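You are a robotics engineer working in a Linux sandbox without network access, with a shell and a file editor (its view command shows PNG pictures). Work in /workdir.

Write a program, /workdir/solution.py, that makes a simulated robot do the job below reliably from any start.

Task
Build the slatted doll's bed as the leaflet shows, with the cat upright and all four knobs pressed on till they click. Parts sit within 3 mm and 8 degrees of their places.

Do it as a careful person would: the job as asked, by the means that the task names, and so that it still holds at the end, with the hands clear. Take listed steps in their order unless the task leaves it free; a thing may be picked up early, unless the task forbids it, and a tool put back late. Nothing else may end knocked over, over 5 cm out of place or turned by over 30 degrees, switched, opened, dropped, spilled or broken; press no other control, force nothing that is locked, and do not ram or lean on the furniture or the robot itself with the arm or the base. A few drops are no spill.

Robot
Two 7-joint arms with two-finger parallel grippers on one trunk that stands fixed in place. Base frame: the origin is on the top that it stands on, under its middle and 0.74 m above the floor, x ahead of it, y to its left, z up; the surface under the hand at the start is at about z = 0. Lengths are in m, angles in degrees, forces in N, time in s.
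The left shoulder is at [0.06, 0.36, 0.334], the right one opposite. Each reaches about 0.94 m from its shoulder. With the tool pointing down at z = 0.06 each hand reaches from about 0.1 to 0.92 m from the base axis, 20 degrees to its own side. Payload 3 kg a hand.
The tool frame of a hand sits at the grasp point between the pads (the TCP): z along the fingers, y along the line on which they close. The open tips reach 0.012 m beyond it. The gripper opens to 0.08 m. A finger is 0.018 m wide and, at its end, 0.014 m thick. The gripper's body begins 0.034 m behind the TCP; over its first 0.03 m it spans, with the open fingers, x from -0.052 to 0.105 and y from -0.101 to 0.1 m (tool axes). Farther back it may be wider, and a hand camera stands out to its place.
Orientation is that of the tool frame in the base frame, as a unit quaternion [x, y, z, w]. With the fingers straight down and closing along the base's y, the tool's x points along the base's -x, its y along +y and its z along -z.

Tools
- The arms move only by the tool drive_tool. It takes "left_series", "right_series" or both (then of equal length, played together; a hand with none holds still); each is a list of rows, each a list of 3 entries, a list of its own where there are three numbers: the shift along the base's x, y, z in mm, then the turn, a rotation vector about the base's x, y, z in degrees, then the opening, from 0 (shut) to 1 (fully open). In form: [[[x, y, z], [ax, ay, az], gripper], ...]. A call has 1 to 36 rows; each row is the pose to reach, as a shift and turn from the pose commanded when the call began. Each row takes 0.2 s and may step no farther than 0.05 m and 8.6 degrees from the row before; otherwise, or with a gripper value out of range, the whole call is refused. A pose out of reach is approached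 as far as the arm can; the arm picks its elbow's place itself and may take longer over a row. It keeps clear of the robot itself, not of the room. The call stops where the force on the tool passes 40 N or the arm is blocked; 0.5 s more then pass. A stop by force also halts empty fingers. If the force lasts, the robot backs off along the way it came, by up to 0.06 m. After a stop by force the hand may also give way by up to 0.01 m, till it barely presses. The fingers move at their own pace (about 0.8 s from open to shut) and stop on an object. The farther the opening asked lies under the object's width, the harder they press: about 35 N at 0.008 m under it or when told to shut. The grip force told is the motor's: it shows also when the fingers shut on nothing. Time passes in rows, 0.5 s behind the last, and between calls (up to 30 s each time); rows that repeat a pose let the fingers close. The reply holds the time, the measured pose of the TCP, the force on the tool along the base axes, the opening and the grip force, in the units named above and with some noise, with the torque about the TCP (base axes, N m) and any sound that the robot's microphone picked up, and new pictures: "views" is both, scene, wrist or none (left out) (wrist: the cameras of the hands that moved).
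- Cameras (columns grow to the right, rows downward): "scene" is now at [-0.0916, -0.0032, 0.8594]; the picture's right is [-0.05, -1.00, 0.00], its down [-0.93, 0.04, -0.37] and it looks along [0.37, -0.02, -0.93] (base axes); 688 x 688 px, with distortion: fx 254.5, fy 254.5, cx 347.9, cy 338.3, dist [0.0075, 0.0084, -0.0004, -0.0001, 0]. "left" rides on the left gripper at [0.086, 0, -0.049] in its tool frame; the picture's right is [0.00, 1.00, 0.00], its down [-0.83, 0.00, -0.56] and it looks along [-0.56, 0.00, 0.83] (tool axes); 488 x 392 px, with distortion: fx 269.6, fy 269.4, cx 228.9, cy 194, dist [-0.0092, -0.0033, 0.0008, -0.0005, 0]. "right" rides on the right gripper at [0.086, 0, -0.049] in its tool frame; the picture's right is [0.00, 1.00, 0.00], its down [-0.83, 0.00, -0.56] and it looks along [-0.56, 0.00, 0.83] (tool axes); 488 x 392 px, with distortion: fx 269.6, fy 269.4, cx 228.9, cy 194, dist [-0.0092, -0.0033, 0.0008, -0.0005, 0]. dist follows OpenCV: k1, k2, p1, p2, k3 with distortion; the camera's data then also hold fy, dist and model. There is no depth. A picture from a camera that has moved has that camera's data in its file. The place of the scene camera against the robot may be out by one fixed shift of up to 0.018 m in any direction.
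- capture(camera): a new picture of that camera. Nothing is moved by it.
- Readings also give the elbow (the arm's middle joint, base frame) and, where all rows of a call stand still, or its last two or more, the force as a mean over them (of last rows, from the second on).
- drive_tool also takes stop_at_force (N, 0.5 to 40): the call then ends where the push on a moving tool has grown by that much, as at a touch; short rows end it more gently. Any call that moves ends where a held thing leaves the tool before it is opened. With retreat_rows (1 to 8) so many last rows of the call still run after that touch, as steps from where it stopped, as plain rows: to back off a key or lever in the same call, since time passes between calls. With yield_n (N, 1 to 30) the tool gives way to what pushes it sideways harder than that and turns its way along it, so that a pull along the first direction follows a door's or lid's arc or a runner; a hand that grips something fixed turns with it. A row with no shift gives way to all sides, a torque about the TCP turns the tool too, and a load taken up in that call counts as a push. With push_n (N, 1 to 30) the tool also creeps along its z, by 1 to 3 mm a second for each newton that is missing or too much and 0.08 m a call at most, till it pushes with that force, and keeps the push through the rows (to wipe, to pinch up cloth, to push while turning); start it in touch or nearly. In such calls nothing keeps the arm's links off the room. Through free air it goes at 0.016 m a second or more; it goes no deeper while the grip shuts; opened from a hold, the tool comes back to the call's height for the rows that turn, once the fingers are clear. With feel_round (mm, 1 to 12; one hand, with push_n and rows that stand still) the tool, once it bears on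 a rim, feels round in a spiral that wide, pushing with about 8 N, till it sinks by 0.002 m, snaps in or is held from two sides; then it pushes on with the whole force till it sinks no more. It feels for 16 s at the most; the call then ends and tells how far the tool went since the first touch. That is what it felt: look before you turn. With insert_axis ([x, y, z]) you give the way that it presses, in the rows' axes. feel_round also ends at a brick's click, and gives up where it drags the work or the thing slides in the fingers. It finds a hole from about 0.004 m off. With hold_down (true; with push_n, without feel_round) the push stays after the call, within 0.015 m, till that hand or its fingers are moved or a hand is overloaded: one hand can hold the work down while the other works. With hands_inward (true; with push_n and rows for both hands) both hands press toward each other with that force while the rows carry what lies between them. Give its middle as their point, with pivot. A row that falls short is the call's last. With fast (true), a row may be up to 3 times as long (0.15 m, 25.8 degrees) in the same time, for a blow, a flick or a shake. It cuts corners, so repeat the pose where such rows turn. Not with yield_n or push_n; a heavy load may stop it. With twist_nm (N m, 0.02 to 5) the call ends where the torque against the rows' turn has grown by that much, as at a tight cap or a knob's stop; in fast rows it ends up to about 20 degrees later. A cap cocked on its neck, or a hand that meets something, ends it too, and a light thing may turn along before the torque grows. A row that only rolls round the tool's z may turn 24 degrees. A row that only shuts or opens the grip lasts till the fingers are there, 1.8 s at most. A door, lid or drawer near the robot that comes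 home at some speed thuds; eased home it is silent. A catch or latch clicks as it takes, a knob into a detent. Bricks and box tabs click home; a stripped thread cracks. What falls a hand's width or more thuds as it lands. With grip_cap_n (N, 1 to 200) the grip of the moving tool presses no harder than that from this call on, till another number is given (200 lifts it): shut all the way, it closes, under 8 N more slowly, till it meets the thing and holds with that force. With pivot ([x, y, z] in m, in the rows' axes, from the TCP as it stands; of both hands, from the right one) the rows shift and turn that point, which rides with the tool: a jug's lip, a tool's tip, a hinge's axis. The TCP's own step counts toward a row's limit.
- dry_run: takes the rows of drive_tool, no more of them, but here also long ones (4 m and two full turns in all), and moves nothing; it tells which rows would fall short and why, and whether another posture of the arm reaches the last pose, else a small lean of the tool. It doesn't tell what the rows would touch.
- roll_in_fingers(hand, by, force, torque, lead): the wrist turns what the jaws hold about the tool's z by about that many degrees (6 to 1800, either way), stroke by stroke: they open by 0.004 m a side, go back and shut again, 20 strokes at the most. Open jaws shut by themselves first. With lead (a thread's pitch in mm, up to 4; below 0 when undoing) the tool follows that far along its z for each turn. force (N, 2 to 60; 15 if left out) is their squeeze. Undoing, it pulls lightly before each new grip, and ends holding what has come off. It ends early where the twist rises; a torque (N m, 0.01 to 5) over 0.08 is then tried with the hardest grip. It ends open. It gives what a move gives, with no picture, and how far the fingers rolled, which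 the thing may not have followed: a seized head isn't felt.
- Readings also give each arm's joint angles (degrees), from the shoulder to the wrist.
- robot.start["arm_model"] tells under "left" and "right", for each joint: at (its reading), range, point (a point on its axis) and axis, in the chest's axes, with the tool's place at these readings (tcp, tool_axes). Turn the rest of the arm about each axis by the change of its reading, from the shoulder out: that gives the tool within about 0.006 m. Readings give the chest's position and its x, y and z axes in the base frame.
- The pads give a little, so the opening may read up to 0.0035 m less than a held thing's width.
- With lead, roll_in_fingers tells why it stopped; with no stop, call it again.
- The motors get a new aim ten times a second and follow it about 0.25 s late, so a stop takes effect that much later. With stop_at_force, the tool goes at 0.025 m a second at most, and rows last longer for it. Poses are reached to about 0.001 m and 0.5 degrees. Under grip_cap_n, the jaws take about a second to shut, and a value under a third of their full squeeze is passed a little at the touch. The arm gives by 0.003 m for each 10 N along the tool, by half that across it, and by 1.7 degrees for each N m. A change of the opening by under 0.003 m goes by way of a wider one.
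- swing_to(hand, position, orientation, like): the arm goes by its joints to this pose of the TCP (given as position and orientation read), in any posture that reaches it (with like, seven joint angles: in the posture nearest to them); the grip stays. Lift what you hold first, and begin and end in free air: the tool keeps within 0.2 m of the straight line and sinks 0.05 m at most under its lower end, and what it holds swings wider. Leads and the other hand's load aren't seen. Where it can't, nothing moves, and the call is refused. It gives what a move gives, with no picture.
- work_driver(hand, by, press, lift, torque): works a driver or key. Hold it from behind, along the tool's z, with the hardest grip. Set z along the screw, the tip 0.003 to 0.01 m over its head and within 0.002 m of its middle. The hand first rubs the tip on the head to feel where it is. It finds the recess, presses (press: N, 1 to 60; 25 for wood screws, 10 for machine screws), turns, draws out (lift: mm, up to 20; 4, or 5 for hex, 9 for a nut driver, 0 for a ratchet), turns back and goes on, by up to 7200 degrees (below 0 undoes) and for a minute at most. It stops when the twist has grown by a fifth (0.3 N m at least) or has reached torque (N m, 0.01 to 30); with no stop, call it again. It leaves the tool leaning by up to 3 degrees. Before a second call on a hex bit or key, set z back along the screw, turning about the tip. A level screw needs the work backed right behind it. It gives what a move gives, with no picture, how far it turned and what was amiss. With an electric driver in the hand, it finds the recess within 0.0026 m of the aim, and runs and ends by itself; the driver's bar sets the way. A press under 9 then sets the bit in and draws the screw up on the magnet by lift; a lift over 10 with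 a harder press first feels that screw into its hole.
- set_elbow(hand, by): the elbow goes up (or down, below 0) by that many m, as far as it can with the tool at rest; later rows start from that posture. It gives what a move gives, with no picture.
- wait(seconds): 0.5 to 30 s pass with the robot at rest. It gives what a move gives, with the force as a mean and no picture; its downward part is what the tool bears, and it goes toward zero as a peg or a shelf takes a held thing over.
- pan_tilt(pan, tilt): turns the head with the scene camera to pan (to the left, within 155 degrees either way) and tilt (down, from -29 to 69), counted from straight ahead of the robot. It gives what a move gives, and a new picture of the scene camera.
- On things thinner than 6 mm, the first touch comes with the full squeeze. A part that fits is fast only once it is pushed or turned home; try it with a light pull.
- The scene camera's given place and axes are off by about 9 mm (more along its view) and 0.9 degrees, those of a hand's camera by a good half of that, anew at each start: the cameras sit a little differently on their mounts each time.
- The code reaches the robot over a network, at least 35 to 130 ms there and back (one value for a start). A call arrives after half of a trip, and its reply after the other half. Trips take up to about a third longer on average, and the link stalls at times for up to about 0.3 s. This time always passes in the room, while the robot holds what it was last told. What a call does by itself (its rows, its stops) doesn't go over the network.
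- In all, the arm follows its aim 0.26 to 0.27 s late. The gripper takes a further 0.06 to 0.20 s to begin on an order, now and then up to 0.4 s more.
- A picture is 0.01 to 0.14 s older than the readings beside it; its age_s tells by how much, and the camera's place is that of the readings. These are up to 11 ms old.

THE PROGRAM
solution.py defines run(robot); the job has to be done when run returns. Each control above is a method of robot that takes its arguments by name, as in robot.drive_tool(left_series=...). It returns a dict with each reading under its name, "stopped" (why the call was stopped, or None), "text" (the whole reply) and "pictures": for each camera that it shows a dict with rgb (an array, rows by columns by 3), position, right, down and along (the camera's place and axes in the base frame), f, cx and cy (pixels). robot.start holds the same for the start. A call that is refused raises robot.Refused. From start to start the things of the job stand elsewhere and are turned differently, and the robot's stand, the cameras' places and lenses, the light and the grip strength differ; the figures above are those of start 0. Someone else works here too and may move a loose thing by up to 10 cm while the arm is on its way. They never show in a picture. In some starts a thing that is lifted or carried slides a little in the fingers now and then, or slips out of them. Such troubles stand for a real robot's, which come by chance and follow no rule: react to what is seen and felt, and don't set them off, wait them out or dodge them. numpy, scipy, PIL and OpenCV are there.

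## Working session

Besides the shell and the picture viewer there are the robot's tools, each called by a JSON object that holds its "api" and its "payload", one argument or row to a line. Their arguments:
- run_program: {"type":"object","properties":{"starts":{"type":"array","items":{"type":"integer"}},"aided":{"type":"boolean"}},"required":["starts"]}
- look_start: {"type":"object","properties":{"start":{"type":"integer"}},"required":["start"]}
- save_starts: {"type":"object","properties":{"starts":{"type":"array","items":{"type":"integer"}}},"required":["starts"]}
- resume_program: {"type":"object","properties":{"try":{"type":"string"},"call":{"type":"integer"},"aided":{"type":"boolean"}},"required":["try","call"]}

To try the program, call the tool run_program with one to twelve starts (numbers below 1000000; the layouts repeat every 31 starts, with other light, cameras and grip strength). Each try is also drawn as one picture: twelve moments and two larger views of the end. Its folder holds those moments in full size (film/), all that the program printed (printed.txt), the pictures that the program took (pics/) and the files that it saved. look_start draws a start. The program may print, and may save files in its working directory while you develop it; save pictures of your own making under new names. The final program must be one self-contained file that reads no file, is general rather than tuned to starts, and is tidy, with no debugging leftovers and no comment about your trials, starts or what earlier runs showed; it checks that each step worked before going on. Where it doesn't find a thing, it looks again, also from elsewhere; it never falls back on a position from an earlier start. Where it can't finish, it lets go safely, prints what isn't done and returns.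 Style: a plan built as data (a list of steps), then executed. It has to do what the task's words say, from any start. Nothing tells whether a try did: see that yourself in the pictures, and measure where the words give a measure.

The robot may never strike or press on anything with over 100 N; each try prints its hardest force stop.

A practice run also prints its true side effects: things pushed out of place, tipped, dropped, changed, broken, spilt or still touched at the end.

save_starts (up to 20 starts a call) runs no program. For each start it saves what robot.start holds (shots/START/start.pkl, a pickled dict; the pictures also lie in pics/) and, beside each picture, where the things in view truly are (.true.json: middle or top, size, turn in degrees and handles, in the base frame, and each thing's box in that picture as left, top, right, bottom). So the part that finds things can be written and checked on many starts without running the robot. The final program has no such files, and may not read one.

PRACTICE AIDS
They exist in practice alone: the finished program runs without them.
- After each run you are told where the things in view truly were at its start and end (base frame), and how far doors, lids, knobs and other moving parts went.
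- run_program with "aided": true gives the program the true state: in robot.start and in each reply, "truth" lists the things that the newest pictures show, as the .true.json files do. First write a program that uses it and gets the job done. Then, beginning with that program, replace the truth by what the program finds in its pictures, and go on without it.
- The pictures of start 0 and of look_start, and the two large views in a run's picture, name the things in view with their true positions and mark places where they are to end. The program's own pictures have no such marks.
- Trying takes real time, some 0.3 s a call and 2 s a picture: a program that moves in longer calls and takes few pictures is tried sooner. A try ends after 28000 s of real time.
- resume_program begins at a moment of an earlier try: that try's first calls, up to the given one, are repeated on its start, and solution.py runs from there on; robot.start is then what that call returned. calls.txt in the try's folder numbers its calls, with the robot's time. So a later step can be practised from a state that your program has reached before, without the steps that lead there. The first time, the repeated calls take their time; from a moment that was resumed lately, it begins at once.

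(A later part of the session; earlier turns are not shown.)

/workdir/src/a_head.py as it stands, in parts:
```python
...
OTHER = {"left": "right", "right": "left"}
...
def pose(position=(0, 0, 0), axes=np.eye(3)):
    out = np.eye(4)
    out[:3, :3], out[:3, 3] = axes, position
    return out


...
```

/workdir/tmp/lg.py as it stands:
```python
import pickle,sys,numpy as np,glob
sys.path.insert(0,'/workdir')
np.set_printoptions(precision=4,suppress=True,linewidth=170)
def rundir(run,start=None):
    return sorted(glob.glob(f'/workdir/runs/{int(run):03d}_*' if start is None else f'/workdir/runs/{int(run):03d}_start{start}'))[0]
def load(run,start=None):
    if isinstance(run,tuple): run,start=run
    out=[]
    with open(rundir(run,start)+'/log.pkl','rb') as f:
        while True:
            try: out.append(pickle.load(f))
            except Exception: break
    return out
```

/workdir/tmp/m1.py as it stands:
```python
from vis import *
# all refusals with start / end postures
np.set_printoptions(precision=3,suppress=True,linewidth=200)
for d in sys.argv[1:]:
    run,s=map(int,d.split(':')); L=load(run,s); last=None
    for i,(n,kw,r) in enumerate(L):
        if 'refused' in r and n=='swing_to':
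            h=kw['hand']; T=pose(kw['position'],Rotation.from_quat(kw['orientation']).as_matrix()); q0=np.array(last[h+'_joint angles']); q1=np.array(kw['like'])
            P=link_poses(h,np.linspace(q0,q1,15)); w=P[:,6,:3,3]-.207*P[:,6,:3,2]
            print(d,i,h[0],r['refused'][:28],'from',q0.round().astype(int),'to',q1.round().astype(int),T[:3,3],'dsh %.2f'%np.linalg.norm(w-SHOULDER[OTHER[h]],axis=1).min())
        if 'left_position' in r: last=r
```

```bash
cd /workdir; for s in 3104 3106 3108 3113 3114 3119; do echo "== $s"; grep -v "CHECK" runs/022_start$s/log.txt | sed -e 's/ press .*//' | grep -n "!\|refused\|DROP\|feel.*feel\|rest\|look:" | cut -c1-300; done; grep -m1 CHECK runs/022_start3106/log.txt; head -9 runs/022_start3106/log.txt | cut -c1-200
```

```text
== 3104
4:short post rest l 84 c10.5 seen 0.56 [ 0.3 -0.5] seen 0.70 [0.4 0.1] w-0.7  down [-0.2  0.2  0.2]
9:lath rest l 261 c19.0 refused refused refused refused  look: there is no free way for the left arm
10: refused refused refused refused  look: there is no free way for the left arm
11: refused refused refused refused  look: there is no free way for the left arm
22:short post [117. -72.] l 696 c6.3 seen 0.63 [-0.2  1.3] refused refused refused refused
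23: ! there is no free way for the left arm
25:short post [117. -72.] r 730 c6.5 seen 0.62 [ 0.2 -1.2] seen 0.57 [ 0.3 -0. ] w-0.6  refused refused refused refused
26: ! there is no free way for the right arm
28:short post [117. -72.] r 786 c6.3 refused refused refused refused
29: ! there is no free way for the right arm
32:panel [117.   0.] l 822 c18.5 seen 0.68 [ 2.5 -0.8] refused refused refused refused
33: ! there is no free way for the left arm
35:panel rest l 857 c21.3 seen 0.56 [-0.9 -0. ] refused refused refused refused
36: ! there is no free way for the left arm
38:panel rest l 893 c21.9 refused seen 0.53 [-0.3  0. ] seen 0.81 [-2.5 -1.2] w-0.5  Fz -0.9 down [-0.4  0.1  2.2]
40: ! a panel is not where it was
42: ! no hand can bring a panel to its seat
44: ! no hand can bring a panel to its seat
== 3106
4:lath [0. 0.] r 80 c13.0 seen 0.57 [ 0.2 -0. ] refused refused refused refused
5: ! there is no free way for the right arm
7:lath [40.  0.] l 138 c13.4 seen 0.59 [0.2 1.8] refused refused
8: ! the left arm did not get there (stopped (left hand): the arm was blocked (arm near the robot's body); the commanded pose is now the measured one)
11:lath [-40.   0.] r 212 c9.8 seen 0.80 [0.5 0.9] refused seen 0.70 [-0.3  0.1] w-0.8  | frame 0.94 [0.5 1.1] 0.27 > [0.1 0.2 4.5] feel 6 [ 1.5 -1.2  0.1]
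13:lath [-80.   0.] r 312 c12.0 seen 0.71 [0.2 0.7] seen 0.72 [-4.7 -0.4] w-0.9  | frame 0.98 [-0.5  6.8] 1.42 > [0.7 0.3 6.4] feel 10 [ 3.4 -1.6  4.6] feel 7 [ 4.9 -4.5  4.3] | frame 0.98 [-2.1 -4.4] 0.23 > [-0.3  0.5  4.3] feel 15 [-8.2 -0.4  0.7]
14:lath rest l 379 c26.3 seen 0.59 [ 0.1 -1.8]
15: ! the left arm did not get there (stopped (left hand): the arm was blocked (arm near the robot's body); the commanded pose is now the measured one)
17:lath rest r 395 c26.1 seen 0.57 [-0.4  1.6] seen 0.73 [0.1 1.9] w-0.9  down [0.5 1.  0.3]
27:short post [117. -72.] r 755 c15.2 seen 0.70 [ 0.7 -0.5] seen 0.63 [0.  0.3] w-0.6  refused refused | frame 0.99 [-0.1 -0. ] 0.01 > [-0.3 -0.  13.4] feel 14 [-4.8 -0.8 -0.1]
29: ! there is no free way for the left arm
31:panel rest l 851 c2.0 down [-0.4 -0.5 -0.1]
== 3108
14: ! there is no free way for the left arm
17: ! there is no free way for the left arm
19:slat rest l 498 c1.5 down [-0.1  0.2 -0. ]
24:short post rest l 703 c27.3 seen 0.65 [-0.3 -0.2] seen 0.62 [0.  0.5] w-0.9  down [ 0.7 -0.8  4.2]
27: ! a panel is not where it was
29: ! no hand can bring a panel to its seat
31: ! no hand can bring a panel to its seat
33: ! no hand can bring a panel to its seat
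35: ! no hand can bring a panel to its seat
== 3113
5: ! a lath is not where it was
7:lath [-40.   0.] l 118 c11.8 seen 0.57 [0.3 0.3] seen 0.65 [ 0.4 -0.1] w-1.1  | frame 0.90 [0.  0.1] 0.09 > [ 0.2 -0.6  1.9] feel 17 [2.1 3.1 0.7] feel 5 [1.9 3.2 0.4]
9: ! a lath is not where it was
11:lath [40.  0.] r 194 c12.1 seen 0.71 [-1.4  0.8] refused refused seen 0.60 [1.6 0.1] w-0.6  | frame 0.93 [2.4 2.1] 2.23 > [-0.  -0.2  8.1] feel 6 [-0.9 -1.4  0.9] feel 10 [ 0.  -4.5 -1.4]
14:lath rest l 340 c11.7 seen 0.65 [ 0.4 -0.4] seen 0.72 [0.1 0.1] w-1.0  down [-0.5 -0.7  0.1]
== 3114
4:lath [-40.   0.] l 86 c3.6 seen 0.86 [ 0.4 -0.7] seen 0.59 [-1.1  0.2] w-0.8  | frame 0.84 [-0.2 -0.4] 0.01 > [-0.1  0.1  3.9] feel 6 [-0.7  0.7  1. ] feel 4 [0.5 2.  0.9]
7:lath rest l 226 c12.1 seen 0.68 [ 0.7 -1. ] seen 0.67 [-0.7  0.1] w-0.9  down [-0.2  0.4  0.1]
9:lath rest l 302 c18.5 seen 0.65 [0.2 0.1] seen 0.71 [ 0.1 -0.6] w-0.8  refused down [-0.2 -1.6  0.3]
21: ! there is no free way for the left arm
23:panel rest l 726 c3.5 down [ 0.1 -1.2  0.2]
29: ! a flat knob is not where it was
32: ! a flat knob is not where it was
35: ! a flat knob is not where it was
38: ! a flat knob is not where it was
41: ! a flat knob is not where it was
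== 3119
14:slat [-117.   40.] l 527 c8.5 seen 0.58 [-1.4  0.1] refused refused refused refused
15: ! there is no free way for the left arm
17:slat [-117.   40.] l 558 c8.7 seen 0.56 [0.4 0.1] refused refused refused refused
18: ! there is no free way for the left arm
24:panel rest l 749 c25.2 seen 0.63 [2.3 0.6] refused refused refused refused
25: ! there is no free way for the left arm
27:panel [117.   0.] l 775 c28.8 seen 0.60 [-0.7 -0.4] refused refused refused refused
28: ! there is no free way for the left arm
30:panel rest l 807 c27.9 seen 0.52 [0.6 0.9] refused refused refused refused
31: ! there is no free way for the left arm
33:panel [117.   0.] l 837 c32.3 refused seen 0.59 [-0.6 -0.7] refused refused refused refused
34: ! there is no free way for the left arm
36:panel rest l 880 c28.2 seen 0.59 [1.3 0.4] refused refused refused refused
37: ! there is no free way for the left arm
 CHECK frame 0.92 | 0.91 [ 0.2 -0.3 -0.7] [-0.2  0.1  0. ] | 0.68 [ 0.7  0.1 -0.6] [-0.2  0.2 -0. ] | 0.48 [0.  0.4 1.3] [ 1.9 -0.  -0. ] | 0.99 [ 0.8 -0.2 -1.7] [-0.1  0.2 -0. ] | 0.95 [ 0.1  0.  -0.3] [-0.1  0.   0. ]
calibrated 0.99 8 79.5
{}

lath [0. 0.] r 80 c13.0 seen 0.57 [ 0.2 -0. ] refused refused refused refused
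 ! there is no free way for the right arm

lath [40.  0.] l 138 c13.4 seen 0.59 [0.2 1.8] refused refused
 ! the left arm did not get there (stopped (left hand): the arm was blocked (arm near the robot's body); the commanded pose is now the measured one)
```

```bash
cd /workdir/tmp; python m1.py 22:3100 22:3101 22:3103 22:3104 22:3108 22:3119 22:3114 22:3106 22:3113 | awk '{k=$1 $3 $(NF-4) $(NF-3) $(NF-2); if (k!=p) print; p=k}' | cut -c1-200 | head -70; python - <<'E'
from lg import *
import collections
c=collections.Counter()
for s in (3100,3101,3103,3104,3108,3119,3114,3106,3113):
    for n,kw,r in load(22,s):
        if 'refused' in r: c[r['refused']]+=1
print(c)
E
```

```text
22:3100 56 r it found no way there; nothi from [105 -12 -30 134   3  38 -26] to [ 76  30 -12  82  42  97  50] [0.187 0.257 0.316] dsh 0.31
22:3100 57 r it found no way there; nothi from [105 -12 -30 134   3  38 -26] to [ 90   9 -21 108  23  67  12] [0.213 0.21  0.334] dsh 0.33
22:3100 105 l it found no way there; nothi from [  53   23   20  142  -27  -12 -179] to [-17  -3  51 139  18  70  20] [0.351 0.109 0.206] dsh 0.30
22:3100 368 l it found no way there; nothi from [133  49 -89 168  40  43  91] to [145  72 -78 172  68  62  80] [0.289 0.333 0.104] dsh 0.64
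22:3100 384 l it found no way there; nothi from [131  51 -89 166  39  45  92] to [ 143   83 -121  162   28   84   74] [0.307 0.33  0.309] dsh 0.65
22:3100 392 l it found no way there; nothi from [133  50 -89 168  40  43  91] to [145  72 -78 172  68  62  80] [0.289 0.333 0.104] dsh 0.64
22:3100 398 l it found no way there; nothi from [131  50 -89 166  38  46  91] to [ 143   83 -122  162   28   84   74] [0.308 0.33  0.309] dsh 0.65
22:3100 406 l it found no way there; nothi from [132  50 -89 168  40  43  92] to [145  72 -78 172  68  62  80] [0.289 0.333 0.104] dsh 0.64
22:3100 418 l it found no way there; nothi from [ 14  -3 -11 160   5  52   5] to [ 87 -55 -82 172 -81  86  -7] [0.288 0.341 0.106] dsh 0.65
22:3100 427 l it found no way there; nothi from [ 82 -54 -64 165 -70  86  -8] to [ 84 -54 -73 168 -75  86  -7] [0.323 0.333 0.145] dsh 0.65
22:3100 429 l it found no way there; nothi from [ 83 -52 -51 131 -63  73  -6] to [ 87 -55 -82 172 -81  86  -7] [0.288 0.341 0.106] dsh 0.65
22:3100 453 l it found no way there; nothi from [   3   -5  -16  158 -155  -32 -121] to [ 42  -3 -22 144 -71  14 -38] [0.532 0.145 0.24 ] dsh 0.62
22:3101 94 l it found no way there; nothi from [ 15 -14   1 138  10  46 -33] to [ 83   7   3 152  20   1 -22] [ 0.125 -0.123  0.147] dsh 0.32
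22:3101 116 l it found no way there; nothi from [ 78   2   6 152  13   6 -16] to [ 81   4   4 152  17   3 -19] [ 0.123 -0.125  0.162] dsh 0.32
22:3101 144 l it found no way there; nothi from [  87  -22   -6  142    6   61 -104] to [  86    9   -1  151   21   22 -118] [ 0.103 -0.054  0.09 ] dsh 0.30
22:3101 170 l it found no way there; nothi from [ 86  10  -4 149  35  29  48] to [123   2 -37 155  21  26 -25] [ 0.085 -0.037  0.118] dsh 0.32
22:3101 173 l it found no way there; nothi from [106   6 -22 152  28  27  11] to [115   4 -29 154  25  27  -7] [ 0.093 -0.042  0.113] dsh 0.32
22:3101 175 l it found no way there; nothi from [ 85 -19 -18 123   8  56  -1] to [123   2 -37 155  21  26 -25] [ 0.085 -0.037  0.118] dsh 0.31
22:3101 182 l it found no way there; nothi from [108 -10 -24 155   6  35 -14] to [ 86  17   2 147  24  19 -28] [ 0.087 -0.077  0.058] dsh 0.29
22:3101 183 l it found no way there; nothi from [108 -10 -24 155   6  35 -14] to [ 97   3 -11 151  15  27 -21] [ 0.092 -0.065  0.126] dsh 0.30
22:3101 187 l it found no way there; nothi from [ 80 -26 -12 111   6  75 -16] to [123   2 -37 155  21  26 -25] [ 0.085 -0.037  0.118] dsh 0.30
22:3101 200 r it found no way there; nothi from [  3  13  50 135 -30  49 -81] to [ -29   38   93  165  -58   36 -148] [ 0.089 -0.036  0.118] dsh 0.38
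22:3101 210 r it found no way there; nothi from [ -38   80  126  161  -47   86 -141] to [ -44   64  108  170  -61   63 -145] [ 0.085 -0.076  0.178] dsh 0.44
22:3101 216 r it found no way there; nothi from [ -31   70  110  134  -38  107 -132] to [ -29   38   93  165  -58   36 -148] [ 0.089 -0.036  0.118] dsh 0.36
22:3103 329 l it found no way there; nothi from [ 67  71 -84 166  53  96 -54] to [  85   42 -119  170   23   84  -31] [0.152 0.47  0.175] dsh 0.94
22:3103 330 l it found no way there; nothi from [ 67  71 -84 166  53  96 -54] to [  76   56 -102  168   38   90  -43] [0.164 0.466 0.158] dsh 0.94
22:3103 331 l it found no way there; nothi from [ 67  71 -84 166  53  96 -54] to [ 71  64 -93 167  45  93 -49] [0.161 0.467 0.139] dsh 0.94
22:3103 332 l it found no way there; nothi from [ 67  71 -84 166  53  96 -54] to [  85   42 -119  170   23   84  -31] [0.152 0.47  0.175] dsh 0.94
22:3103 333 l it found no way there; nothi from [ 67  71 -84 166  53  96 -54] to [  76   56 -102  168   38   90  -43] [0.164 0.466 0.158] dsh 0.94
22:3103 334 l it found no way there; nothi from [ 67  71 -84 166  53  96 -54] to [ 71  64 -93 167  45  93 -49] [0.161 0.467 0.139] dsh 0.94
22:3103 335 l it found no way there; nothi from [ 67  71 -84 166  53  96 -54] to [  85   42 -119  170   23   84  -31] [0.152 0.47  0.175] dsh 0.94
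22:3103 336 l it found no way there; nothi from [ 67  71 -84 166  53  96 -54] to [  76   56 -102  168   38   90  -43] [0.164 0.466 0.158] dsh 0.94
22:3103 337 l it found no way there; nothi from [ 67  71 -84 166  53  96 -54] to [ 71  64 -93 167  45  93 -49] [0.161 0.467 0.139] dsh 0.94
22:3104 142 l it found no way there; nothi from [  20   -6   -2  137    4   35 -111] to [  96   24   -5  148    8  -21 -178] [ 0.079 -0.153  0.083] dsh 0.31
22:3104 148 l it found no way there; nothi from [  91  -22  -11  146   -4   30 -162] to [ 104   13  -13  151   11  -12 -181] [ 0.079 -0.153  0.143] dsh 0.30
22:3104 151 l it found no way there; nothi from [  99   -5  -13  148    4    9 -172] to [ 101    4  -13  150    8   -2 -176] [ 0.087 -0.162  0.195] dsh 0.30
22:3104 152 l it found no way there; nothi from [  99   -5  -13  148    4    9 -172] to [ 104  -14  -10  140   12   60 -153] [-0.007 -0.07   0.291] dsh 0.30
22:3104 153 l it found no way there; nothi from [  99   -5  -13  148    4    9 -172] to [ 101   -9  -11  144    8   34 -162] [ 0.049 -0.127  0.26 ] dsh 0.30
22:3104 154 l it found no way there; nothi from [  99   -5  -13  148    4    9 -172] to [ 100   -7  -12  146    6   22 -167] [ 0.076 -0.147  0.252] dsh 0.30
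22:3104 156 l it found no way there; nothi from [  90  -11  -11  154    6   31 -183] to [  96   24   -5  148    8  -21 -178] [ 0.079 -0.153  0.083] dsh 0.30
22:3104 157 l it found no way there; nothi from [  90  -11  -11  154    6   31 -183] to [  93    6   -8  151    7    5 -180] [ 0.113 -0.124  0.145] dsh 0.30
22:3104 160 l it found no way there; nothi from [  91   -2   -9  152    6   18 -181] to [ 100   15   -8  150   14  -14 -184] [ 0.08  -0.157  0.133] dsh 0.30
22:3104 161 l it found no way there; nothi from [  91   -2   -9  152    6   18 -181] to [  95    6   -8  151   10    2 -183] [ 0.102 -0.133  0.153] dsh 0.30
22:3104 162 l it found no way there; nothi from [  91   -2   -9  152    6   18 -181] to [  93    2   -9  152    8   10 -182] [ 0.113 -0.117  0.165] dsh 0.31
22:3104 165 l it found no way there; nothi from [ 110   -6  -26  149  -28    8 -151] to [ 100   15   -8  150   14  -14 -184] [ 0.08  -0.157  0.133] dsh 0.29
22:3104 166 l it found no way there; nothi from [ 110   -6  -26  149  -28    8 -151] to [ 105    5  -17  149   -7   -3 -168] [ 0.068 -0.167  0.196] dsh 0.30
22:3104 167 l it found no way there; nothi from [ 110   -6  -26  149  -28    8 -151] to [ 108    0  -22  149  -17    2 -159] [ 0.071 -0.164  0.225] dsh 0.30
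22:3104 170 l it found no way there; nothi from [ 108   -6  -24  149  -26    8 -153] to [ 100   15   -8  150   14  -14 -184] [ 0.08  -0.157  0.133] dsh 0.30
22:3104 171 l it found no way there; nothi from [ 108   -6  -24  149  -26    8 -153] to [ 104    5  -16  149   -6   -3 -168] [ 0.069 -0.167  0.196] dsh 0.30
22:3104 172 l it found no way there; nothi from [ 108   -6  -24  149  -26    8 -153] to [ 106   -1  -20  149  -16    3 -161] [ 0.071 -0.164  0.225] dsh 0.30
22:3104 175 l it found no way there; nothi from [ 111   -6  -27  149  -28    8 -152] to [ 100   15   -8  150   14  -14 -184] [ 0.08  -0.157  0.133] dsh 0.30
22:3104 176 l it found no way there; nothi from [ 111   -6  -27  149  -28    8 -152] to [ 105    5  -17  149   -7   -3 -168] [ 0.069 -0.167  0.197] dsh 0.30
22:3104 177 l it found no way there; nothi from [ 111   -6  -27  149  -28    8 -152] to [ 108   -1  -22  149  -17    2 -160] [ 0.071 -0.164  0.226] dsh 0.31
22:3104 178 l it found no way there; nothi from [ 111   -6  -27  149  -28    8 -152] to [ 64  -1  25 150  -1  23   8] [ 0.072 -0.1    0.171] dsh 0.29
22:3104 179 l it found no way there; nothi from [ 111   -6  -27  149  -28    8 -152] to [ 87  -3  -1 150 -14  15 -72] [ 0.083 -0.134  0.213] dsh 0.30
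22:3104 183 l it found no way there; nothi from [  90  -15  -15  128   -7   40 -102] to [ 74 -10  15 148   3  33   5] [ 0.072 -0.1    0.231] dsh 0.31
22:3104 192 l it found no way there; nothi from [ 77 -16  12 138   8  47  -1] to [ 75 -13  14 143   5  40   2] [ 0.066 -0.119  0.284] dsh 0.32
22:3104 194 l it found no way there; nothi from [ 66 -29   7 120  -4  56  16] to [ 74 -10  15 148   3  33   5] [ 0.072 -0.1    0.231] dsh 0.31
22:3104 214 l it found no way there; nothi from [ 45 -14   7 108 -16  40 -92] to [ 68  44   2 102  61  10 101] [ 0.34  -0.283  0.057] dsh 0.34
22:3104 401 l it found no way there; nothi from [ 112  -39  -26  142  -22   95 -193] to [ 33  20  53 146 -28 100 -63] [0.14  0.159 0.158] dsh 0.31
22:3104 404 l it found no way there; nothi from [  75   -9   11  144  -25   97 -128] to [ 54   5  32 145 -26  99 -95] [0.169 0.132 0.203] dsh 0.31
22:3104 408 l it found no way there; nothi from [-48  77 132 150 -34 104  67] to [-50  79  89 165 -74  85  68] [0.166 0.124 0.116] dsh 0.46
22:3104 425 l it found no way there; nothi from [-52  76 102 164 -60  87  66] to [-51  78  96 164 -67  86  67] [0.17  0.122 0.145] dsh 0.47
22:3104 446 r it found no way there; nothi from [-60  76 122 156 -52 104  14] to [-59  79  99 163 -74  96  17] [ 0.25  -0.161  0.151] dsh 0.51
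22:3104 469 r it found no way there; nothi from [-62  71 104 159 -63  96  16] to [-74  82  95 165 -68  82  92] [ 0.25  -0.162  0.151] dsh 0.52
22:3104 472 r it found no way there; nothi from [-68  75 100 162 -65  88  53] to [-71  78  97 163 -67  85  73] [ 0.255 -0.169  0.153] dsh 0.55
22:3104 474 r it found no way there; nothi from [-77  52 100 145 -24  86  60] to [-74  82  95 165 -68  82  92] [ 0.25  -0.162  0.151] dsh 0.58
22:3104 492 r it found no way there; nothi from [ -58   22   90  155 -100   25   48] to [ -42  -31   82  147 -139  -33   11] [ 0.285 -0.126  0.171] dsh 0.51
22:3104 512 l it found no way there; nothi from [ -44   79  128  143  -40  146 -163] to [ -55   81   87  172  -76  123 -157] [0.187 0.287 0.111] dsh 0.49
22:3104 515 l it found no way there; nothi from [ -49   80  107  157  -58  135 -160] to [ -52   81   97  165  -67  129 -158] [0.229 0.271 0.161] dsh 0.49
Counter({'it found no way there; nothing moved': 322})
```

```bash
cd /workdir/tmp; cat > m3.py <<'E'
from vis import *
import pickle
out=[]
for d in sorted(glob.glob('/workdir/runs/0*_start*')):
    run=int(d.split('/')[-1][:3]); s=int(d.split('start')[-1])
    if run<14: continue
    try: L=load(run,s)
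    except Exception: continue
    last=None
    for i,(n,kw,r) in enumerate(L):
        if n=='swing_to' and kw.get('like') is not None:
            h=kw['hand']; T=pose(kw['position'],Rotation.from_quat(kw['orientation']).as_matrix())
            ok='refused' not in r
            out.append(dict(run=run,s=s,i=i,h=h,ok=ok,q0=np.array(last[h+'_joint angles']),like=np.array(kw['like']),T=T,q1=np.array(r[h+'_joint angles']) if ok else None,
                 other=np.array(last[OTHER[h]+'_joint angles']),stopped=r.get('stopped'),w=last[h+'_grip_width'],dt=r['t']-last['t'] if ok else 0,text=r.get('text','')[:300] if ok and r.get('stopped') else ''))
        if 'left_position' in r: last=r
    del L
pickle.dump(out,open('swings.pkl','wb')); print(len(out),sum(o['ok'] for o in out))
E
python m3.py; python - <<'E'
import pickle,numpy as np
np.set_printoptions(precision=0,suppress=True,linewidth=200)
D=pickle.load(open('swings.pkl','rb'))
A=[d for d in D if d['ok']]
dev=np.array([np.abs(d['q1']-d['like']).max() for d in A]); print(np.percentile(dev,[50,90,99,100]))
for d,e in zip(A,dev):
    if e>8 or d['stopped']: print(d['run'],d['s'],d['i'],d['h'][0],d['q0'],d['like'],d['q1'],round(d['dt'],1),(d['stopped'] or '')[:70])
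Q=np.array([d['q1'] for d in A if not d['stopped']]); print(Q.min(0),Q.max(0))
E
```

```text
4166 3795
[ 1.  4. 12. 86.]
14 0 13 l [-38. -13.  -8. 129. -15.  78. -40.] [ -9.   2. -47. 121.   8.  71.  30.] [-21.   2. -35. 121.   8.  71.  31.] 2.5 
14 0 43 r [ 48. -24. -39. 133.  -8.  68. -74.] [ 82.   3. -29. 120.  20.  73.  44.] [ 72.   2. -20. 120.  19.  73.  44.] 3.5 
14 12 14 l [-38. -13.  -8. 129. -15.  78. -40.] [ -9.   2. -47. 121.   8.  71.  30.] [-18.   2. -38. 121.   8.  70.  31.] 2.6 
14 16 13 l [-38. -13.  -8. 129. -16.  78. -40.] [ -9.   2. -47. 121.   8.  71.  30.] [-20.   2. -35. 121.   8.  71.  31.] 2.7 
15 1 14 l [-38. -13.  -8. 129. -16.  78. -40.] [ -9.   2. -47. 121.   8.  71.  30.] [-22.   2. -34. 121.   8.  71.  31.] 2.6 
15 1 22 l [  21.  -48.    1.  160.   -5.   57. -157.] [ 53.   4.  -5. 127.  18.  65.  38.] [ 44.   4.   4. 127.  18.  66.  38.] 5.5 
15 1 50 r [ 58.  -8. -14. 131.  14.  73.  38.] [ 66.  -3. -23. 135.  16.  65.  35.] [ 58.  -3. -14. 135.  16.  65.  35.] 1.0 
15 10 14 l [-38. -13.  -8. 129. -16.  78. -40.] [ -9.   2. -47. 121.   8.  71.  31.] [-23.   2. -32. 122.   7.  70.  31.] 2.5 
15 11 13 l [-38. -13.  -8. 129. -15.  78. -40.] [ -9.   2. -47. 121.   8.  71.  30.] [-21.   2. -34. 121.   8.  71.  31.] 2.7 
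15 11 44 r [ 23.  -5.  31. 127.  21.  72.  44.] [  1.   1.  54. 132.  19.  62.  44.] [ 24.   1.  32. 132.  20.  62.  44.] 1.4 
15 11 46 r [ 24.   1.  32. 132.  20.  62.  44.] [ 37.   0.  24. 143.  -5.  42. -25.] [ 27.   0.  35. 143.  -5.  42. -25.] 2.7 
15 13 14 l [-37. -13.  -8. 129. -16.  78. -40.] [ -9.   2. -47. 121.   8.  71.  30.] [-23.   2. -33. 121.   8.  71.  31.] 2.5 
15 13 22 l [  20.  -48.    1.  160.   -5.   57. -157.] [-15.  -2.  72. 133.  23.  62.  44.] [ -4.  -2.  62. 133.  23.  62.  44.] 5.5 
15 13 33 l [ 64.  -9.   6. 147. -32.  39. -85.] [111.  -0. -46. 144.  -4.  42. -22.] [101.  -0. -37. 144.  -4.  42. -22.] 2.3 
15 2 13 l [-38. -13.  -8. 129. -15.  78. -40.] [ -9.   2. -47. 121.   8.  71.  30.] [-22.   2. -34. 121.   8.  71.  31.] 2.5 
15 2 33 l [ 62.  -9.  -1. 148. -35.  36. -91.] [123.   1. -66. 143.  -3.  42. -31.] [102.   1. -46. 143.  -4.  42. -30.] 2.4 
15 3 14 l [-37. -13.  -8. 129. -16.  78. -40.] [ -9.   2. -47. 121.   8.  71.  31.] [-24.   2. -31. 121.   8.  71.  31.] 2.7 
15 4 13 l [-38. -13.  -8. 129. -15.  78. -40.] [ -9.   2. -47. 121.   8.  71.  30.] [-22.   2. -33. 121.   8.  71.  31.] 2.7 
15 4 47 r [ 52. -11.  -9. 134.  14.  73.  37.] [ 60.  -6. -17. 138.  15.  64.  35.] [ 52.  -6.  -8. 138.  16.  64.  34.] 1.1 
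15 5 14 l [-38. -13.  -8. 129. -16.  78. -40.] [ -9.   2. -47. 121.   8.  71.  31.] [-20.   2. -35. 122.   8.  70.  31.] 2.4 
15 5 34 l [ 62. -12.   8. 149. -32.  39. -85.] [ 64.  -3.   1. 146.  -4.  42. -22.] [ 56.  -3.   9. 146.  -3.  42. -22.] 2.3 
15 6 14 l [-38. -13.  -8. 129. -16.  78. -40.] [ -9.   2. -47. 121.   8.  71.  30.] [-21.   2. -35. 121.   8.  71.  31.] 2.5 
15 7 14 l [-38. -13.  -8. 129. -16.  78. -40.] [ -9.   2. -47. 121.   8.  71.  30.] [-20.   2. -36. 121.   8.  71.  31.] 2.5 
15 8 14 l [-37. -13.  -8. 129. -16.  78. -40.] [ -9.   2. -47. 121.   8.  71.  31.] [-19.   2. -37. 121.   7.  71.  31.] 3.3 
15 9 13 l [-38. -13.  -8. 129. -16.  78. -40.] [ -9.   2. -47. 121.   8.  71.  31.] [-23.   2. -32. 121.   7.  71.  31.] 2.5 
16 0 33 r [ 90.  -3. -33. 138.  -6.  50. -28.] [ 43.  -2.  20. 142. -35.  35. -88.] [ 52.  -1.  11. 142. -36.  35. -88.] 2.4 
16 0 35 r [ 52.  -1.  11. 142. -36.  35. -88.] [  69.    5.   -9.  132.    2.   37. -187.] [  60.    5.   -0.  132.    1.   37. -186.] 3.2 
16 0 71 r [ 64.  26.   1. 124.  -0.  31.  68.] [  4.  -5.   0. 124.  -0.  60.  11.] [ 12.  -5.  -8. 124.  -1.  61.  12.] 2.4 
16 4 28 r [ 40.  -8.   2. 135.  16.  71.  35.] [ 28.  -3.  15. 139.  18.  62.  32.] [ 40.  -3.   3. 139.  17.  62.  32.] 1.3 
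16 4 40 l [  4. -16.  -7. 124.   9.  80.  -2.] [ 63.   2. -13. 123.  18.  71.  41.] [ 50.   2.  -0. 123.  18.  71.  42.] 2.6 
17 4 4 l [  9.   5.   5. 106.  -0.  69.  14.] [ 61.   3.  -2. 132.   0.  46.  59.] [ 45.   3.  14. 132.  -1.  46.  60.] 2.5 
17 4 7 l [ 45.   3.  14. 132.  -1.  46.  60.] [ 61.   3.  -2. 132.   0.  46.  59.] [ 45.   3.  14. 132.  -1.  46.  60.] 1.6 
17 4 10 l [ 45.   3.  14. 132.  -1.  46.  60.] [ 61.   3.  -2. 132.   0.  46.  59.] [ 45.   3.  14. 132.  -1.  46.  60.] 1.6 
17 4 13 l [ 45.   3.  14. 132.  -1.  46.  60.] [ 61.   3.  -2. 132.   0.  46.  59.] [ 45.   3.  14. 132.  -1.  46.  60.] 1.6 
18 4 11 l [ 80.  -7.   5. 142. -44.  41. -79.] [ 29.  -1.  30. 122.   1.  59. -28.] [ 37.  -1.  22. 122.   0.  59. -28.] 2.3 
18 4 23 l [60. 22.  2. 93. 10. 77. 38.] [120.  -1. -53. 134. -22.  43. -94.] [112.  -1. -45. 134. -22.  43. -94.] 3.9 
18 4 33 l [ 63.   5.   4. 127.  -0.  48.  16.] [ 74.  -3. -14. 126. -16.  48.  59.] [ 59.  -3.   1. 126. -15.  48.  58.] 1.9 
18 4 41 l [ 63.   9.  -6. 107.   1.  64.   8.] [-18.   1.  77. 120.  -1.  60. -19.] [ -8.   0.  66. 120.  -0.  60. -20.] 3.1 
18 4 44 l [ 69.  22.   4. 104. -10.  84. -13.] [ 90.   4. -27. 118.  19.  54. 104.] [ 80.   3. -17. 118.  18.  54. 105.] 3.7 
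18 4 98 l [  82.    3.   -5.  125.    0.   52. -166.] [  8.  -1.  58. 130.  22.  23. -34.] [ 17.  -1.  48. 130.  22.  22. -34.] 4.0 
18 4 99 l [ 17.  -1.  48. 130.  22.  22. -34.] [ 91.   3.  -4. 137. -46.  41. 110.] [ 82.   3.   6. 137. -46.  41. 110.] 4.3 
18 4 166 l [ 51.  34.  11.  80.  26.  61. -87.] [ -3.  -1.  84. 137.  40.  19. -58.] [  6.  -0.  75. 138.  39.  18. -57.] 2.9 
18 4 173 l [ 80.   6. -13. 118.  -1.  71.  -7.] [109.   1. -32. 132.  39.  28. -67.] [ 81.   0.  -3. 132.  38.  28. -67.] 2.4 
18 4 189 l [  71.   12.    1.  118.   19.   51. -100.] [ 120.   -1.  -65.  119.  -14.   51. -127.] [  97.   -0.  -42.  119.  -14.   51. -127.] 2.6 
18 4 204 l [ 86.   4.   0. 136.  -0.  40.  50.] [  14.    1.   54.  125.   26.   72. -133.] [  23.    1.   44.  126.   26.   72. -133.] 5.2 
18 4 218 l [  43.    5.    8.  124.   38.   51. -103.] [-17.  -2.  76. 120.  37.  57.  86.] [ 18.  -1.  41. 120.  36.  57.  87.] 5.6 
18 4 219 l [ 18.  -1.  41. 120.  36.  57.  87.] [  56.    0.    2.  126.  -34.   35. -115.] [  19.    0.   38.  126.  -34.   35. -115.] 5.6 
19 0 33 r [ 88.  -3. -31. 138.  -6.  50. -28.] [ 43.  -2.  20. 142. -35.  35. -88.] [ 53.  -1.  11. 142. -36.  35. -88.] 2.3 
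19 0 72 r [ 64.  26.   0. 123.   0.  31.  68.] [  4.  -5.   0. 124.   0.  61.  11.] [ 13.  -5.  -8. 124.  -1.  60.  12.] 3.3 
19 4 28 r [ 38.  -9.   4. 135.  16.  71.  34.] [ 28.  -3.  15. 139.  18.  62.  32.] [ 38.  -3.   4. 139.  17.  62.  32.] 1.3 
19 4 40 l [  5. -16.  -7. 124.   9.  80.  -2.] [ 63.   2. -14. 123.  18.  71.  41.] [ 54.   2.  -4. 123.  18.  71.  41.] 2.4 
19 4 43 l [ 53.   7.  -3. 126.  20.  63.  39.] [ 67.  -4. -13. 143.  27.  35.  98.] [ 55.  -4.  -0. 143.  28.  35.  97.] 2.5 
19 4 225 r [ 76.  21.  -3. 119.   2.  40.  79.] [  10.    2.   54.  123.   -2.   56. -112.] [  20.    2.   44.  123.   -2.   56. -112.] 5.4 
19 6 10 l [-54. -13.   7. 130. -13.  77. -43.] [-82.  -6.  12. 123.  29.  57.  95.] [-72.  -6.   2. 123.  28.  57.  96.] 4.1 
20 0 33 r [ 91.  -3. -33. 138.  -6.  50. -28.] [ 43.  -2.  20. 142. -35.  35. -88.] [ 53.  -1.  10. 142. -36.  35. -88.] 2.3 
20 0 35 r [ 53.  -1.  10. 142. -36.  35. -88.] [  69.    5.   -9.  132.    2.   37. -187.] [  60.    5.   -0.  132.    1.   37. -186.] 3.2 
20 0 59 l [ 66.  31.   1. 122.  -1.  28.  62.] [  71.   -2.  -19.  154.   -1.   28. -130.] [  62.   -2.   -9.  154.   -1.   28. -130.] 5.3 
20 0 92 r [  -2.  -12.  -10.  143.  -74.   32. -110.] [  24.   -0.  -15.  151. -111.    3. -142.] [   9.   -0.    0.  151. -112.    3. -141.] 1.6 
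20 14 127 r [-17.   8.  37. 161. 146. -21. -21.] [-18.  11.  26. 162. 147.  -9.  32.] [-13.  11.  18. 161. 156.  -9.  20.] 2.3 
20 14 135 r [  4.   6.  26. 156.  75.  10. -50.] [  25.    1.   28.  150.   -1.   29. -127.] [  17.    1.   36.  150.   -2.   29. -126.] 3.8 
20 17 59 l [ 56.   9.  11. 114.   5.  57. -90.] [  88.   -1.  -12.  149.   -2.   39. -187.] [  64.   -1.   12.  150.   -1.   39. -188.] 3.1 
20 18 31 r [ 44.  10.   4. 122.  18.  64.  38.] [ 67.  -2. -15. 137.  -6.  49. -34.] [ 54.  -2.  -2. 138.  -5.  49. -34.] 2.7 
21 19 10 l [-55. -13.   8. 130. -13.  77. -43.] [-82.  -6.  12. 123.  29.  57.  95.] [-72.  -6.   2. 124.  28.  57.  96.] 4.2 
21 19 35 r [ 46.  -2.  17. 142. -36.  35. -88.] [  69.    5.   -9.  132.    2.   37. -187.] [  58.    5.    2.  132.    0.   37. -186.] 3.3 
21 19 37 r [  58.    5.    2.  132.    0.   37. -186.] [   7.   -1.   53.  129.    2.   46. -187.] [  35.   -1.   25.  129.    1.   46. -186.] 2.3 
21 19 110 r [  66.   26.   -6.  107.   19.   57. -131.] [  66.   26.   -6.  107.   19.   57. -131.] [  55.   34.    1.   97.   26.   69. -138.] 1.2 
21 19 124 r [  54.   34.    2.   97.   26.   70. -138.] [  54.   34.    2.   97.   26.   70. -138.] [  57.   30.    2.  104.   16.   57. -131.] 1.3 
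21 20 28 r [ 50. -10.  -6. 136.  15.  70.  37.] [ 61.  -4. -16. 140.  17.  61.  35.] [ 50.  -4.  -5. 140.  17.  61.  34.] 1.1 
21 20 40 l [ 35. -18. -38. 126.   8.  80.  -1.] [130.  -3. -79. 126.  15.  69.  44.] [120.  -1. -70. 126.  17.  70.  43.] 3.3 
21 22 10 l [-54. -13.   8. 130. -12.  77. -43.] [-82.  -6.  12. 123.  29.  57.  95.] [-72.  -6.   2. 123.  27.  57.  96.] 4.1 
21 22 50 l [ 16.   6.  -0. 151.   1.  28.   5.] [ 33.   2. -17. 156.   2.  22. -85.] [ 22.   2.  -6. 156.   1.  22. -85.] 3.0 
21 23 95 l [ 42.  -4.   6. 158.   2.  27.  55.] [  54.    3.    0.  142.   -0.   35. -130.] [  44.    3.   10.  142.   -1.   35. -129.] 5.2 
21 24 28 r [ 16. -25.  -8. 135. -10.  67. -74.] [ 11.   1.  38. 125.  17.  70.  41.] [ 21.   1.  28. 125.  17.  70.  41.] 3.5 
21 24 35 r [ 45.  -6.  14. 147. -35.  32. -91.] [  60.    1.   -3.  137.    2.   36. -190.] [  47.    1.   10.  137.    1.   36. -190.] 3.2 
21 24 42 l [  9.  -9.  34. 134.  20.  72.  32.] [  0.  -3.  44. 137.  19.  62.  32.] [  9.  -2.  35. 137.  19.  62.  32.] 1.1 
21 26 60 l [  22.    4.   -2.  152.    0.   23. -166.] [ 58.   9.  -7. 138.   2.  33. -37.] [  29.    6.    1.  148.   -0.   26. -123.] 2.0 stopped (left hand): the held thing left the tool; the commanded pose 
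21 29 64 r [ 62.  29.   2.  94.  -1.  57. -28.] [ 71.  -5.  -3. 137.  -0.  48. -22.] [ 63.  -5.   5. 137.   0.  48. -23.] 2.1 
22 3100 33 r [ 83.  -3. -25. 138.  -6.  50. -28.] [ 42.  -2.  22. 142. -35.  35. -88.] [ 58.  -2.   6. 142. -36.  35. -87.] 2.2 
22 3100 244 r [66. 44.  1. 82. -0. 54. 62.] [  78.    5.  -13.  119.    1.   57. -112.] [  70.    5.   -4.  119.    0.   56. -112.] 4.9 
22 3100 322 l [ -6.   7.   1. 149.  -3.  28. -13.] [  -4.    4.   -1.  154.    0.   23. -106.] [ -14.    4.    8.  154.   -1.   23. -105.] 3.0 
22 3100 354 r [ 55. -11.   6. 164. -32.  24. -86.] [ 55. -11.   6. 164. -32.  24. -86.] [ 50.  -3.   8. 163. -46.  18. -74.] 1.1 
22 3100 457 l [ 26.  -4. -14. 148. -90.   2. -60.] [ 42.  -3. -22. 144. -71.  14. -38.] [ 30.  -3. -10. 144. -71.  14. -38.] 1.3 
22 3101 35 r [ 45. -14.   8. 156. -36.  28. -97.] [  77.   -6.  -26.  145.   -2.   35. -193.] [  69.   -6.  -18.  145.   -0.   34. -194.] 3.1 
22 3101 97 l [ 45.  -4.   6. 145.  16.  23. -28.] [ 64.   1.   4. 148.  18.  12. -25.] [ 53.   2.  15. 148.  17.  12. -24.] 1.4 
22 3101 178 l [102.  -9. -25. 139.  15.  41. -13.] [112.  -4. -31. 147.  18.  33. -19.] [103.  -3. -22. 147.  19.  33. -20.] 1.0 
22 3101 196 r [ 20. -16. -12. 144.  26.  64.  -9.] [ 95.   2. -24. 161.  52.  38.  26.] [ 83.   2. -12. 162.  52.  37.  26.] 3.0 
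22 3103 131 r [  63.   26.    3.  111.   -2.   43. -113.] [  4.  -4.   1. 118.  -1.  66. -79.] [ 13.  -4.  -7. 118.  -2.  66. -78.] 2.4 
22 3103 388 r [ 40.   7.   3. 153.  -1.  20.  89.] [ 51.  -3.  -8. 153.  -1.  30.  89.] [ 40.  -3.   4. 153.   0.  30.  88.] 1.2 
22 3103 410 r [ 31.  17.   3. 133.  -2.  30. -55.] [ -26.   -2.   85.  139.    3.   41. -124.] [ -14.   -1.   73.  139.    1.   41. -123.] 3.0 
22 3104 40 l [  3. -16.  -6. 124.   9.  80.  -2.] [ 61.   2. -11. 123.  18.  71.  41.] [ 49.   2.   1. 123.  18.  71.  41.] 2.4 
22 3104 238 l [  60.   24.    1.  126.   -1.   30. -121.] [ 91.  -1. -38. 152.  17.  21. -55.] [ 82.  -1. -29. 152.  17.  21. -54.] 2.4 
22 3104 431 r [  4. -16.   8. 137. -17.  54. -80.] [  61.    2.   17.  149.  -32.   19. -115.] [  52.    2.   26.  148.  -33.   19. -114.] 2.5 
22 3104 497 r [ -34.  -36.   73.  160. -126.  -31.   -4.] [ -34.  -36.   73.  160. -126.  -31.   -4.] [ -41.  -29.   82.  161. -123.  -22.   -8.] 1.2 
22 3104 573 l [ 73. -10.  -3. 166. -25.  82. -11.] [ 89.   4. -21. 165. -26.  69.  -7.] [ 81.   4. -12. 165. -26.  70.  -6.] 1.3 
22 3106 95 l [  99.  -24.   -8.  144.   11.   21. -175.] [  91.   17.   -7.  152.  -26.  -20. -166.] [  96.  -11.   -8.  146.   -4.    6. -172.] 1.4 stopped (left hand): the arm was blocked (arm near the robot's body); 
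22 3106 175 r [ 22.   4. -24. 171.  48.   8. -51.] [ 44.  -1.   3. 152.   0.  29.  47.] [ 55.  -1.  -8. 152.   0.  29.  47.] 3.2 
22 3106 198 l [ 78.   8.   3. 152.   9.   2. -42.] [ 83.   8.  -0. 157.  -6.  -9. -17.] [ 78.   8.   4. 153.  10.   1. -42.] 1.0 stopped (left hand): the arm was blocked (arm near the robot's body); 
22 3106 386 l [ 48.  -1.  27. 150.   6.  24. -22.] [ 65.   1.   9. 144.  -0.  35.  74.] [ 47.   1.  28. 144.  -1.  35.  75.] 3.0 
22 3106 434 r [ 148.   84. -101.  172.   71.   99.  -27.] [ 148.   84. -101.  172.   71.   99.  -27.] [147.  80. -93. 172.  79.  93. -27.] 1.0 
22 3106 561 l [-54. -35.  -1. 125.  -0.  90. -44.] [  4.   5.  -2.  95.  -7.  82. -56.] [ -4.   6.   6.  95.  -8.  82. -55.] 2.5 
22 3108 11 l [-54. -13.   7. 130. -13.  77. -43.] [-82.  -6.  12. 123.  29.  57.  95.] [-72.  -6.   2. 124.  28.  57.  96.] 4.3 
22 3108 241 l [-49. -21.  24. 157.  -4.  70. -22.] [  6.   3.  11. 133. -10.  71. -22.] [ -3.   3.  21. 133. -10.  71. -22.] 2.3 
22 3108 373 r [ 14.  -3.  29. 137.   2.  46. -94.] [ 58.  -0.  16. 151.   0.  30. -94.] [ 30.  -0.  44. 151.   0.  30. -94.] 2.0 
22 3108 375 r [ 30.  -0.  44. 151.   0.  30. -94.] [ 30.  -0.  44. 151.   0.  30. -94.] [ 31.   8.  41. 150. -13.  24. -85.] 1.4 
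22 3113 154 r [ -52.    7.   12.  167.  -52.    6. -161.] [ 18.   3.  -5. 160. -27.  17. -47.] [  7.   3.   5. 160. -28.  18. -46.] 3.8 
22 3113 155 r [  7.   3.   5. 160. -28.  18. -46.] [ 88.  -2. -22. 153.  -1.  28.  68.] [ 78.  -2. -12. 153.  -1.  29.  68.] 3.5 
22 3113 281 l [  53.   13.   14.  117.   -5.   50. -112.] [ 32.  -2.  11. 157. -27.  50. -25.] [ 43.  -2.  -0. 157. -28.  50. -24.] 2.8 
22 3114 96 r [ -11.    7.   -6.  160.   -6.   27. -188.] [  93.    2.  -47.  147.   18.   44. -148.] [  79.    1.  -33.  147.   17.   43. -148.] 3.8 
22 3114 186 l [  48.   10.    3.  151.   -2.   19. -127.] [ 31.  -0.  24. 152.  18.  21. -52.] [ 40.  -0.  14. 152.  18.  21. -52.] 2.7 
22 3114 314 r [  9.  12.  -2. 159.   4.  10.  93.] [ -3.  -1.   8. 160.   1.  21.  95.] [  9.  -1.  -4. 160.   0.  21.  95.] 1.4 
22 3114 316 r [  54.   -3.    5.  135.    0.   48. -121.] [  63.    3.   -3.  138.    0.   39. -121.] [  54.    3.    6.  138.   -0.   39. -120.] 1.1 
22 3114 493 l [  36.   -4.   -5.  148.  -28.   22. -124.] [ 23.   2.   6. 147.  14.  28. -73.] [ 34.   2.  -5. 146.  15.  29. -73.] 9.0 
22 3114 505 l [  36.   -4.   -5.  148.  -28.   22. -124.] [ 23.   2.   6. 147.  14.  28. -73.] [ 34.   2.  -5. 147.  15.  28. -73.] 9.0 
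22 3114 508 l [ 33.  11.  -2. 146.  22.  20. -80.] [ 25.   2.   4. 147.  14.  28. -73.] [ 34.   2.  -4. 147.  15.  28. -74.] 1.4 
22 3114 517 l [  36.   -5.   -5.  148.  -28.   22. -124.] [ 23.   2.   6. 147.  14.  28. -73.] [ 34.   2.  -5. 146.  15.  29. -74.] 9.3 
22 3114 529 l [  38.   -4.   -6.  148.  -28.   22. -124.] [ 23.   2.   6. 147.  14.  28. -73.] [ 36.   2.  -6. 147.  15.  28. -73.] 9.1 
22 3117 101 l [  35.  -15.   -4.  158.   -9.   31. -141.] [ 25.  13.  -2. 143.  19.  53.  14.] [ 30.   6.   0. 144. -10.  52. -12.] 6.1 stopped (left hand): the held thing left the tool; the commanded pose 
22 3119 33 r [ 84.  -3. -26. 138.  -6.  50. -28.] [ 44.  -2.  20. 142. -35.  35. -88.] [ 56.  -2.   8. 142. -36.  35. -87.] 2.5 
22 3119 384 l [  58.  -12.    9.  142.    2.   50. -115.] [  45.    3.   21.  147.   -2.   31. -112.] [  56.    3.   10.  147.   -1.   31. -113.] 1.4 
22 3119 441 l [   9.    3.   36.  162.  138.  -22. -192.] [ -20.   -1.   37.  144.  113.  -11. -199.] [  -4.   -2.   21.  145.  108.  -11. -194.] 2.6 
22 3119 498 l [  4.  -7. -25. 130. -63.  35.  15.] [   8.   -2.  -37.  148. -105.    4.   16.] [  -1.   -1.  -28.  148. -106.    4.   17.] 2.0 
22 3119 500 l [  -1.   -1.  -28.  148. -106.    4.   17.] [   6.    1.  -39.  156. -127.  -11.   17.] [  -4.    1.  -30.  157. -124.  -11.   13.] 1.5 
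[-121.  -79. -142.   22. -159.  -33. -203.] [149.  85. 145. 173. 162. 146. 110.]
```

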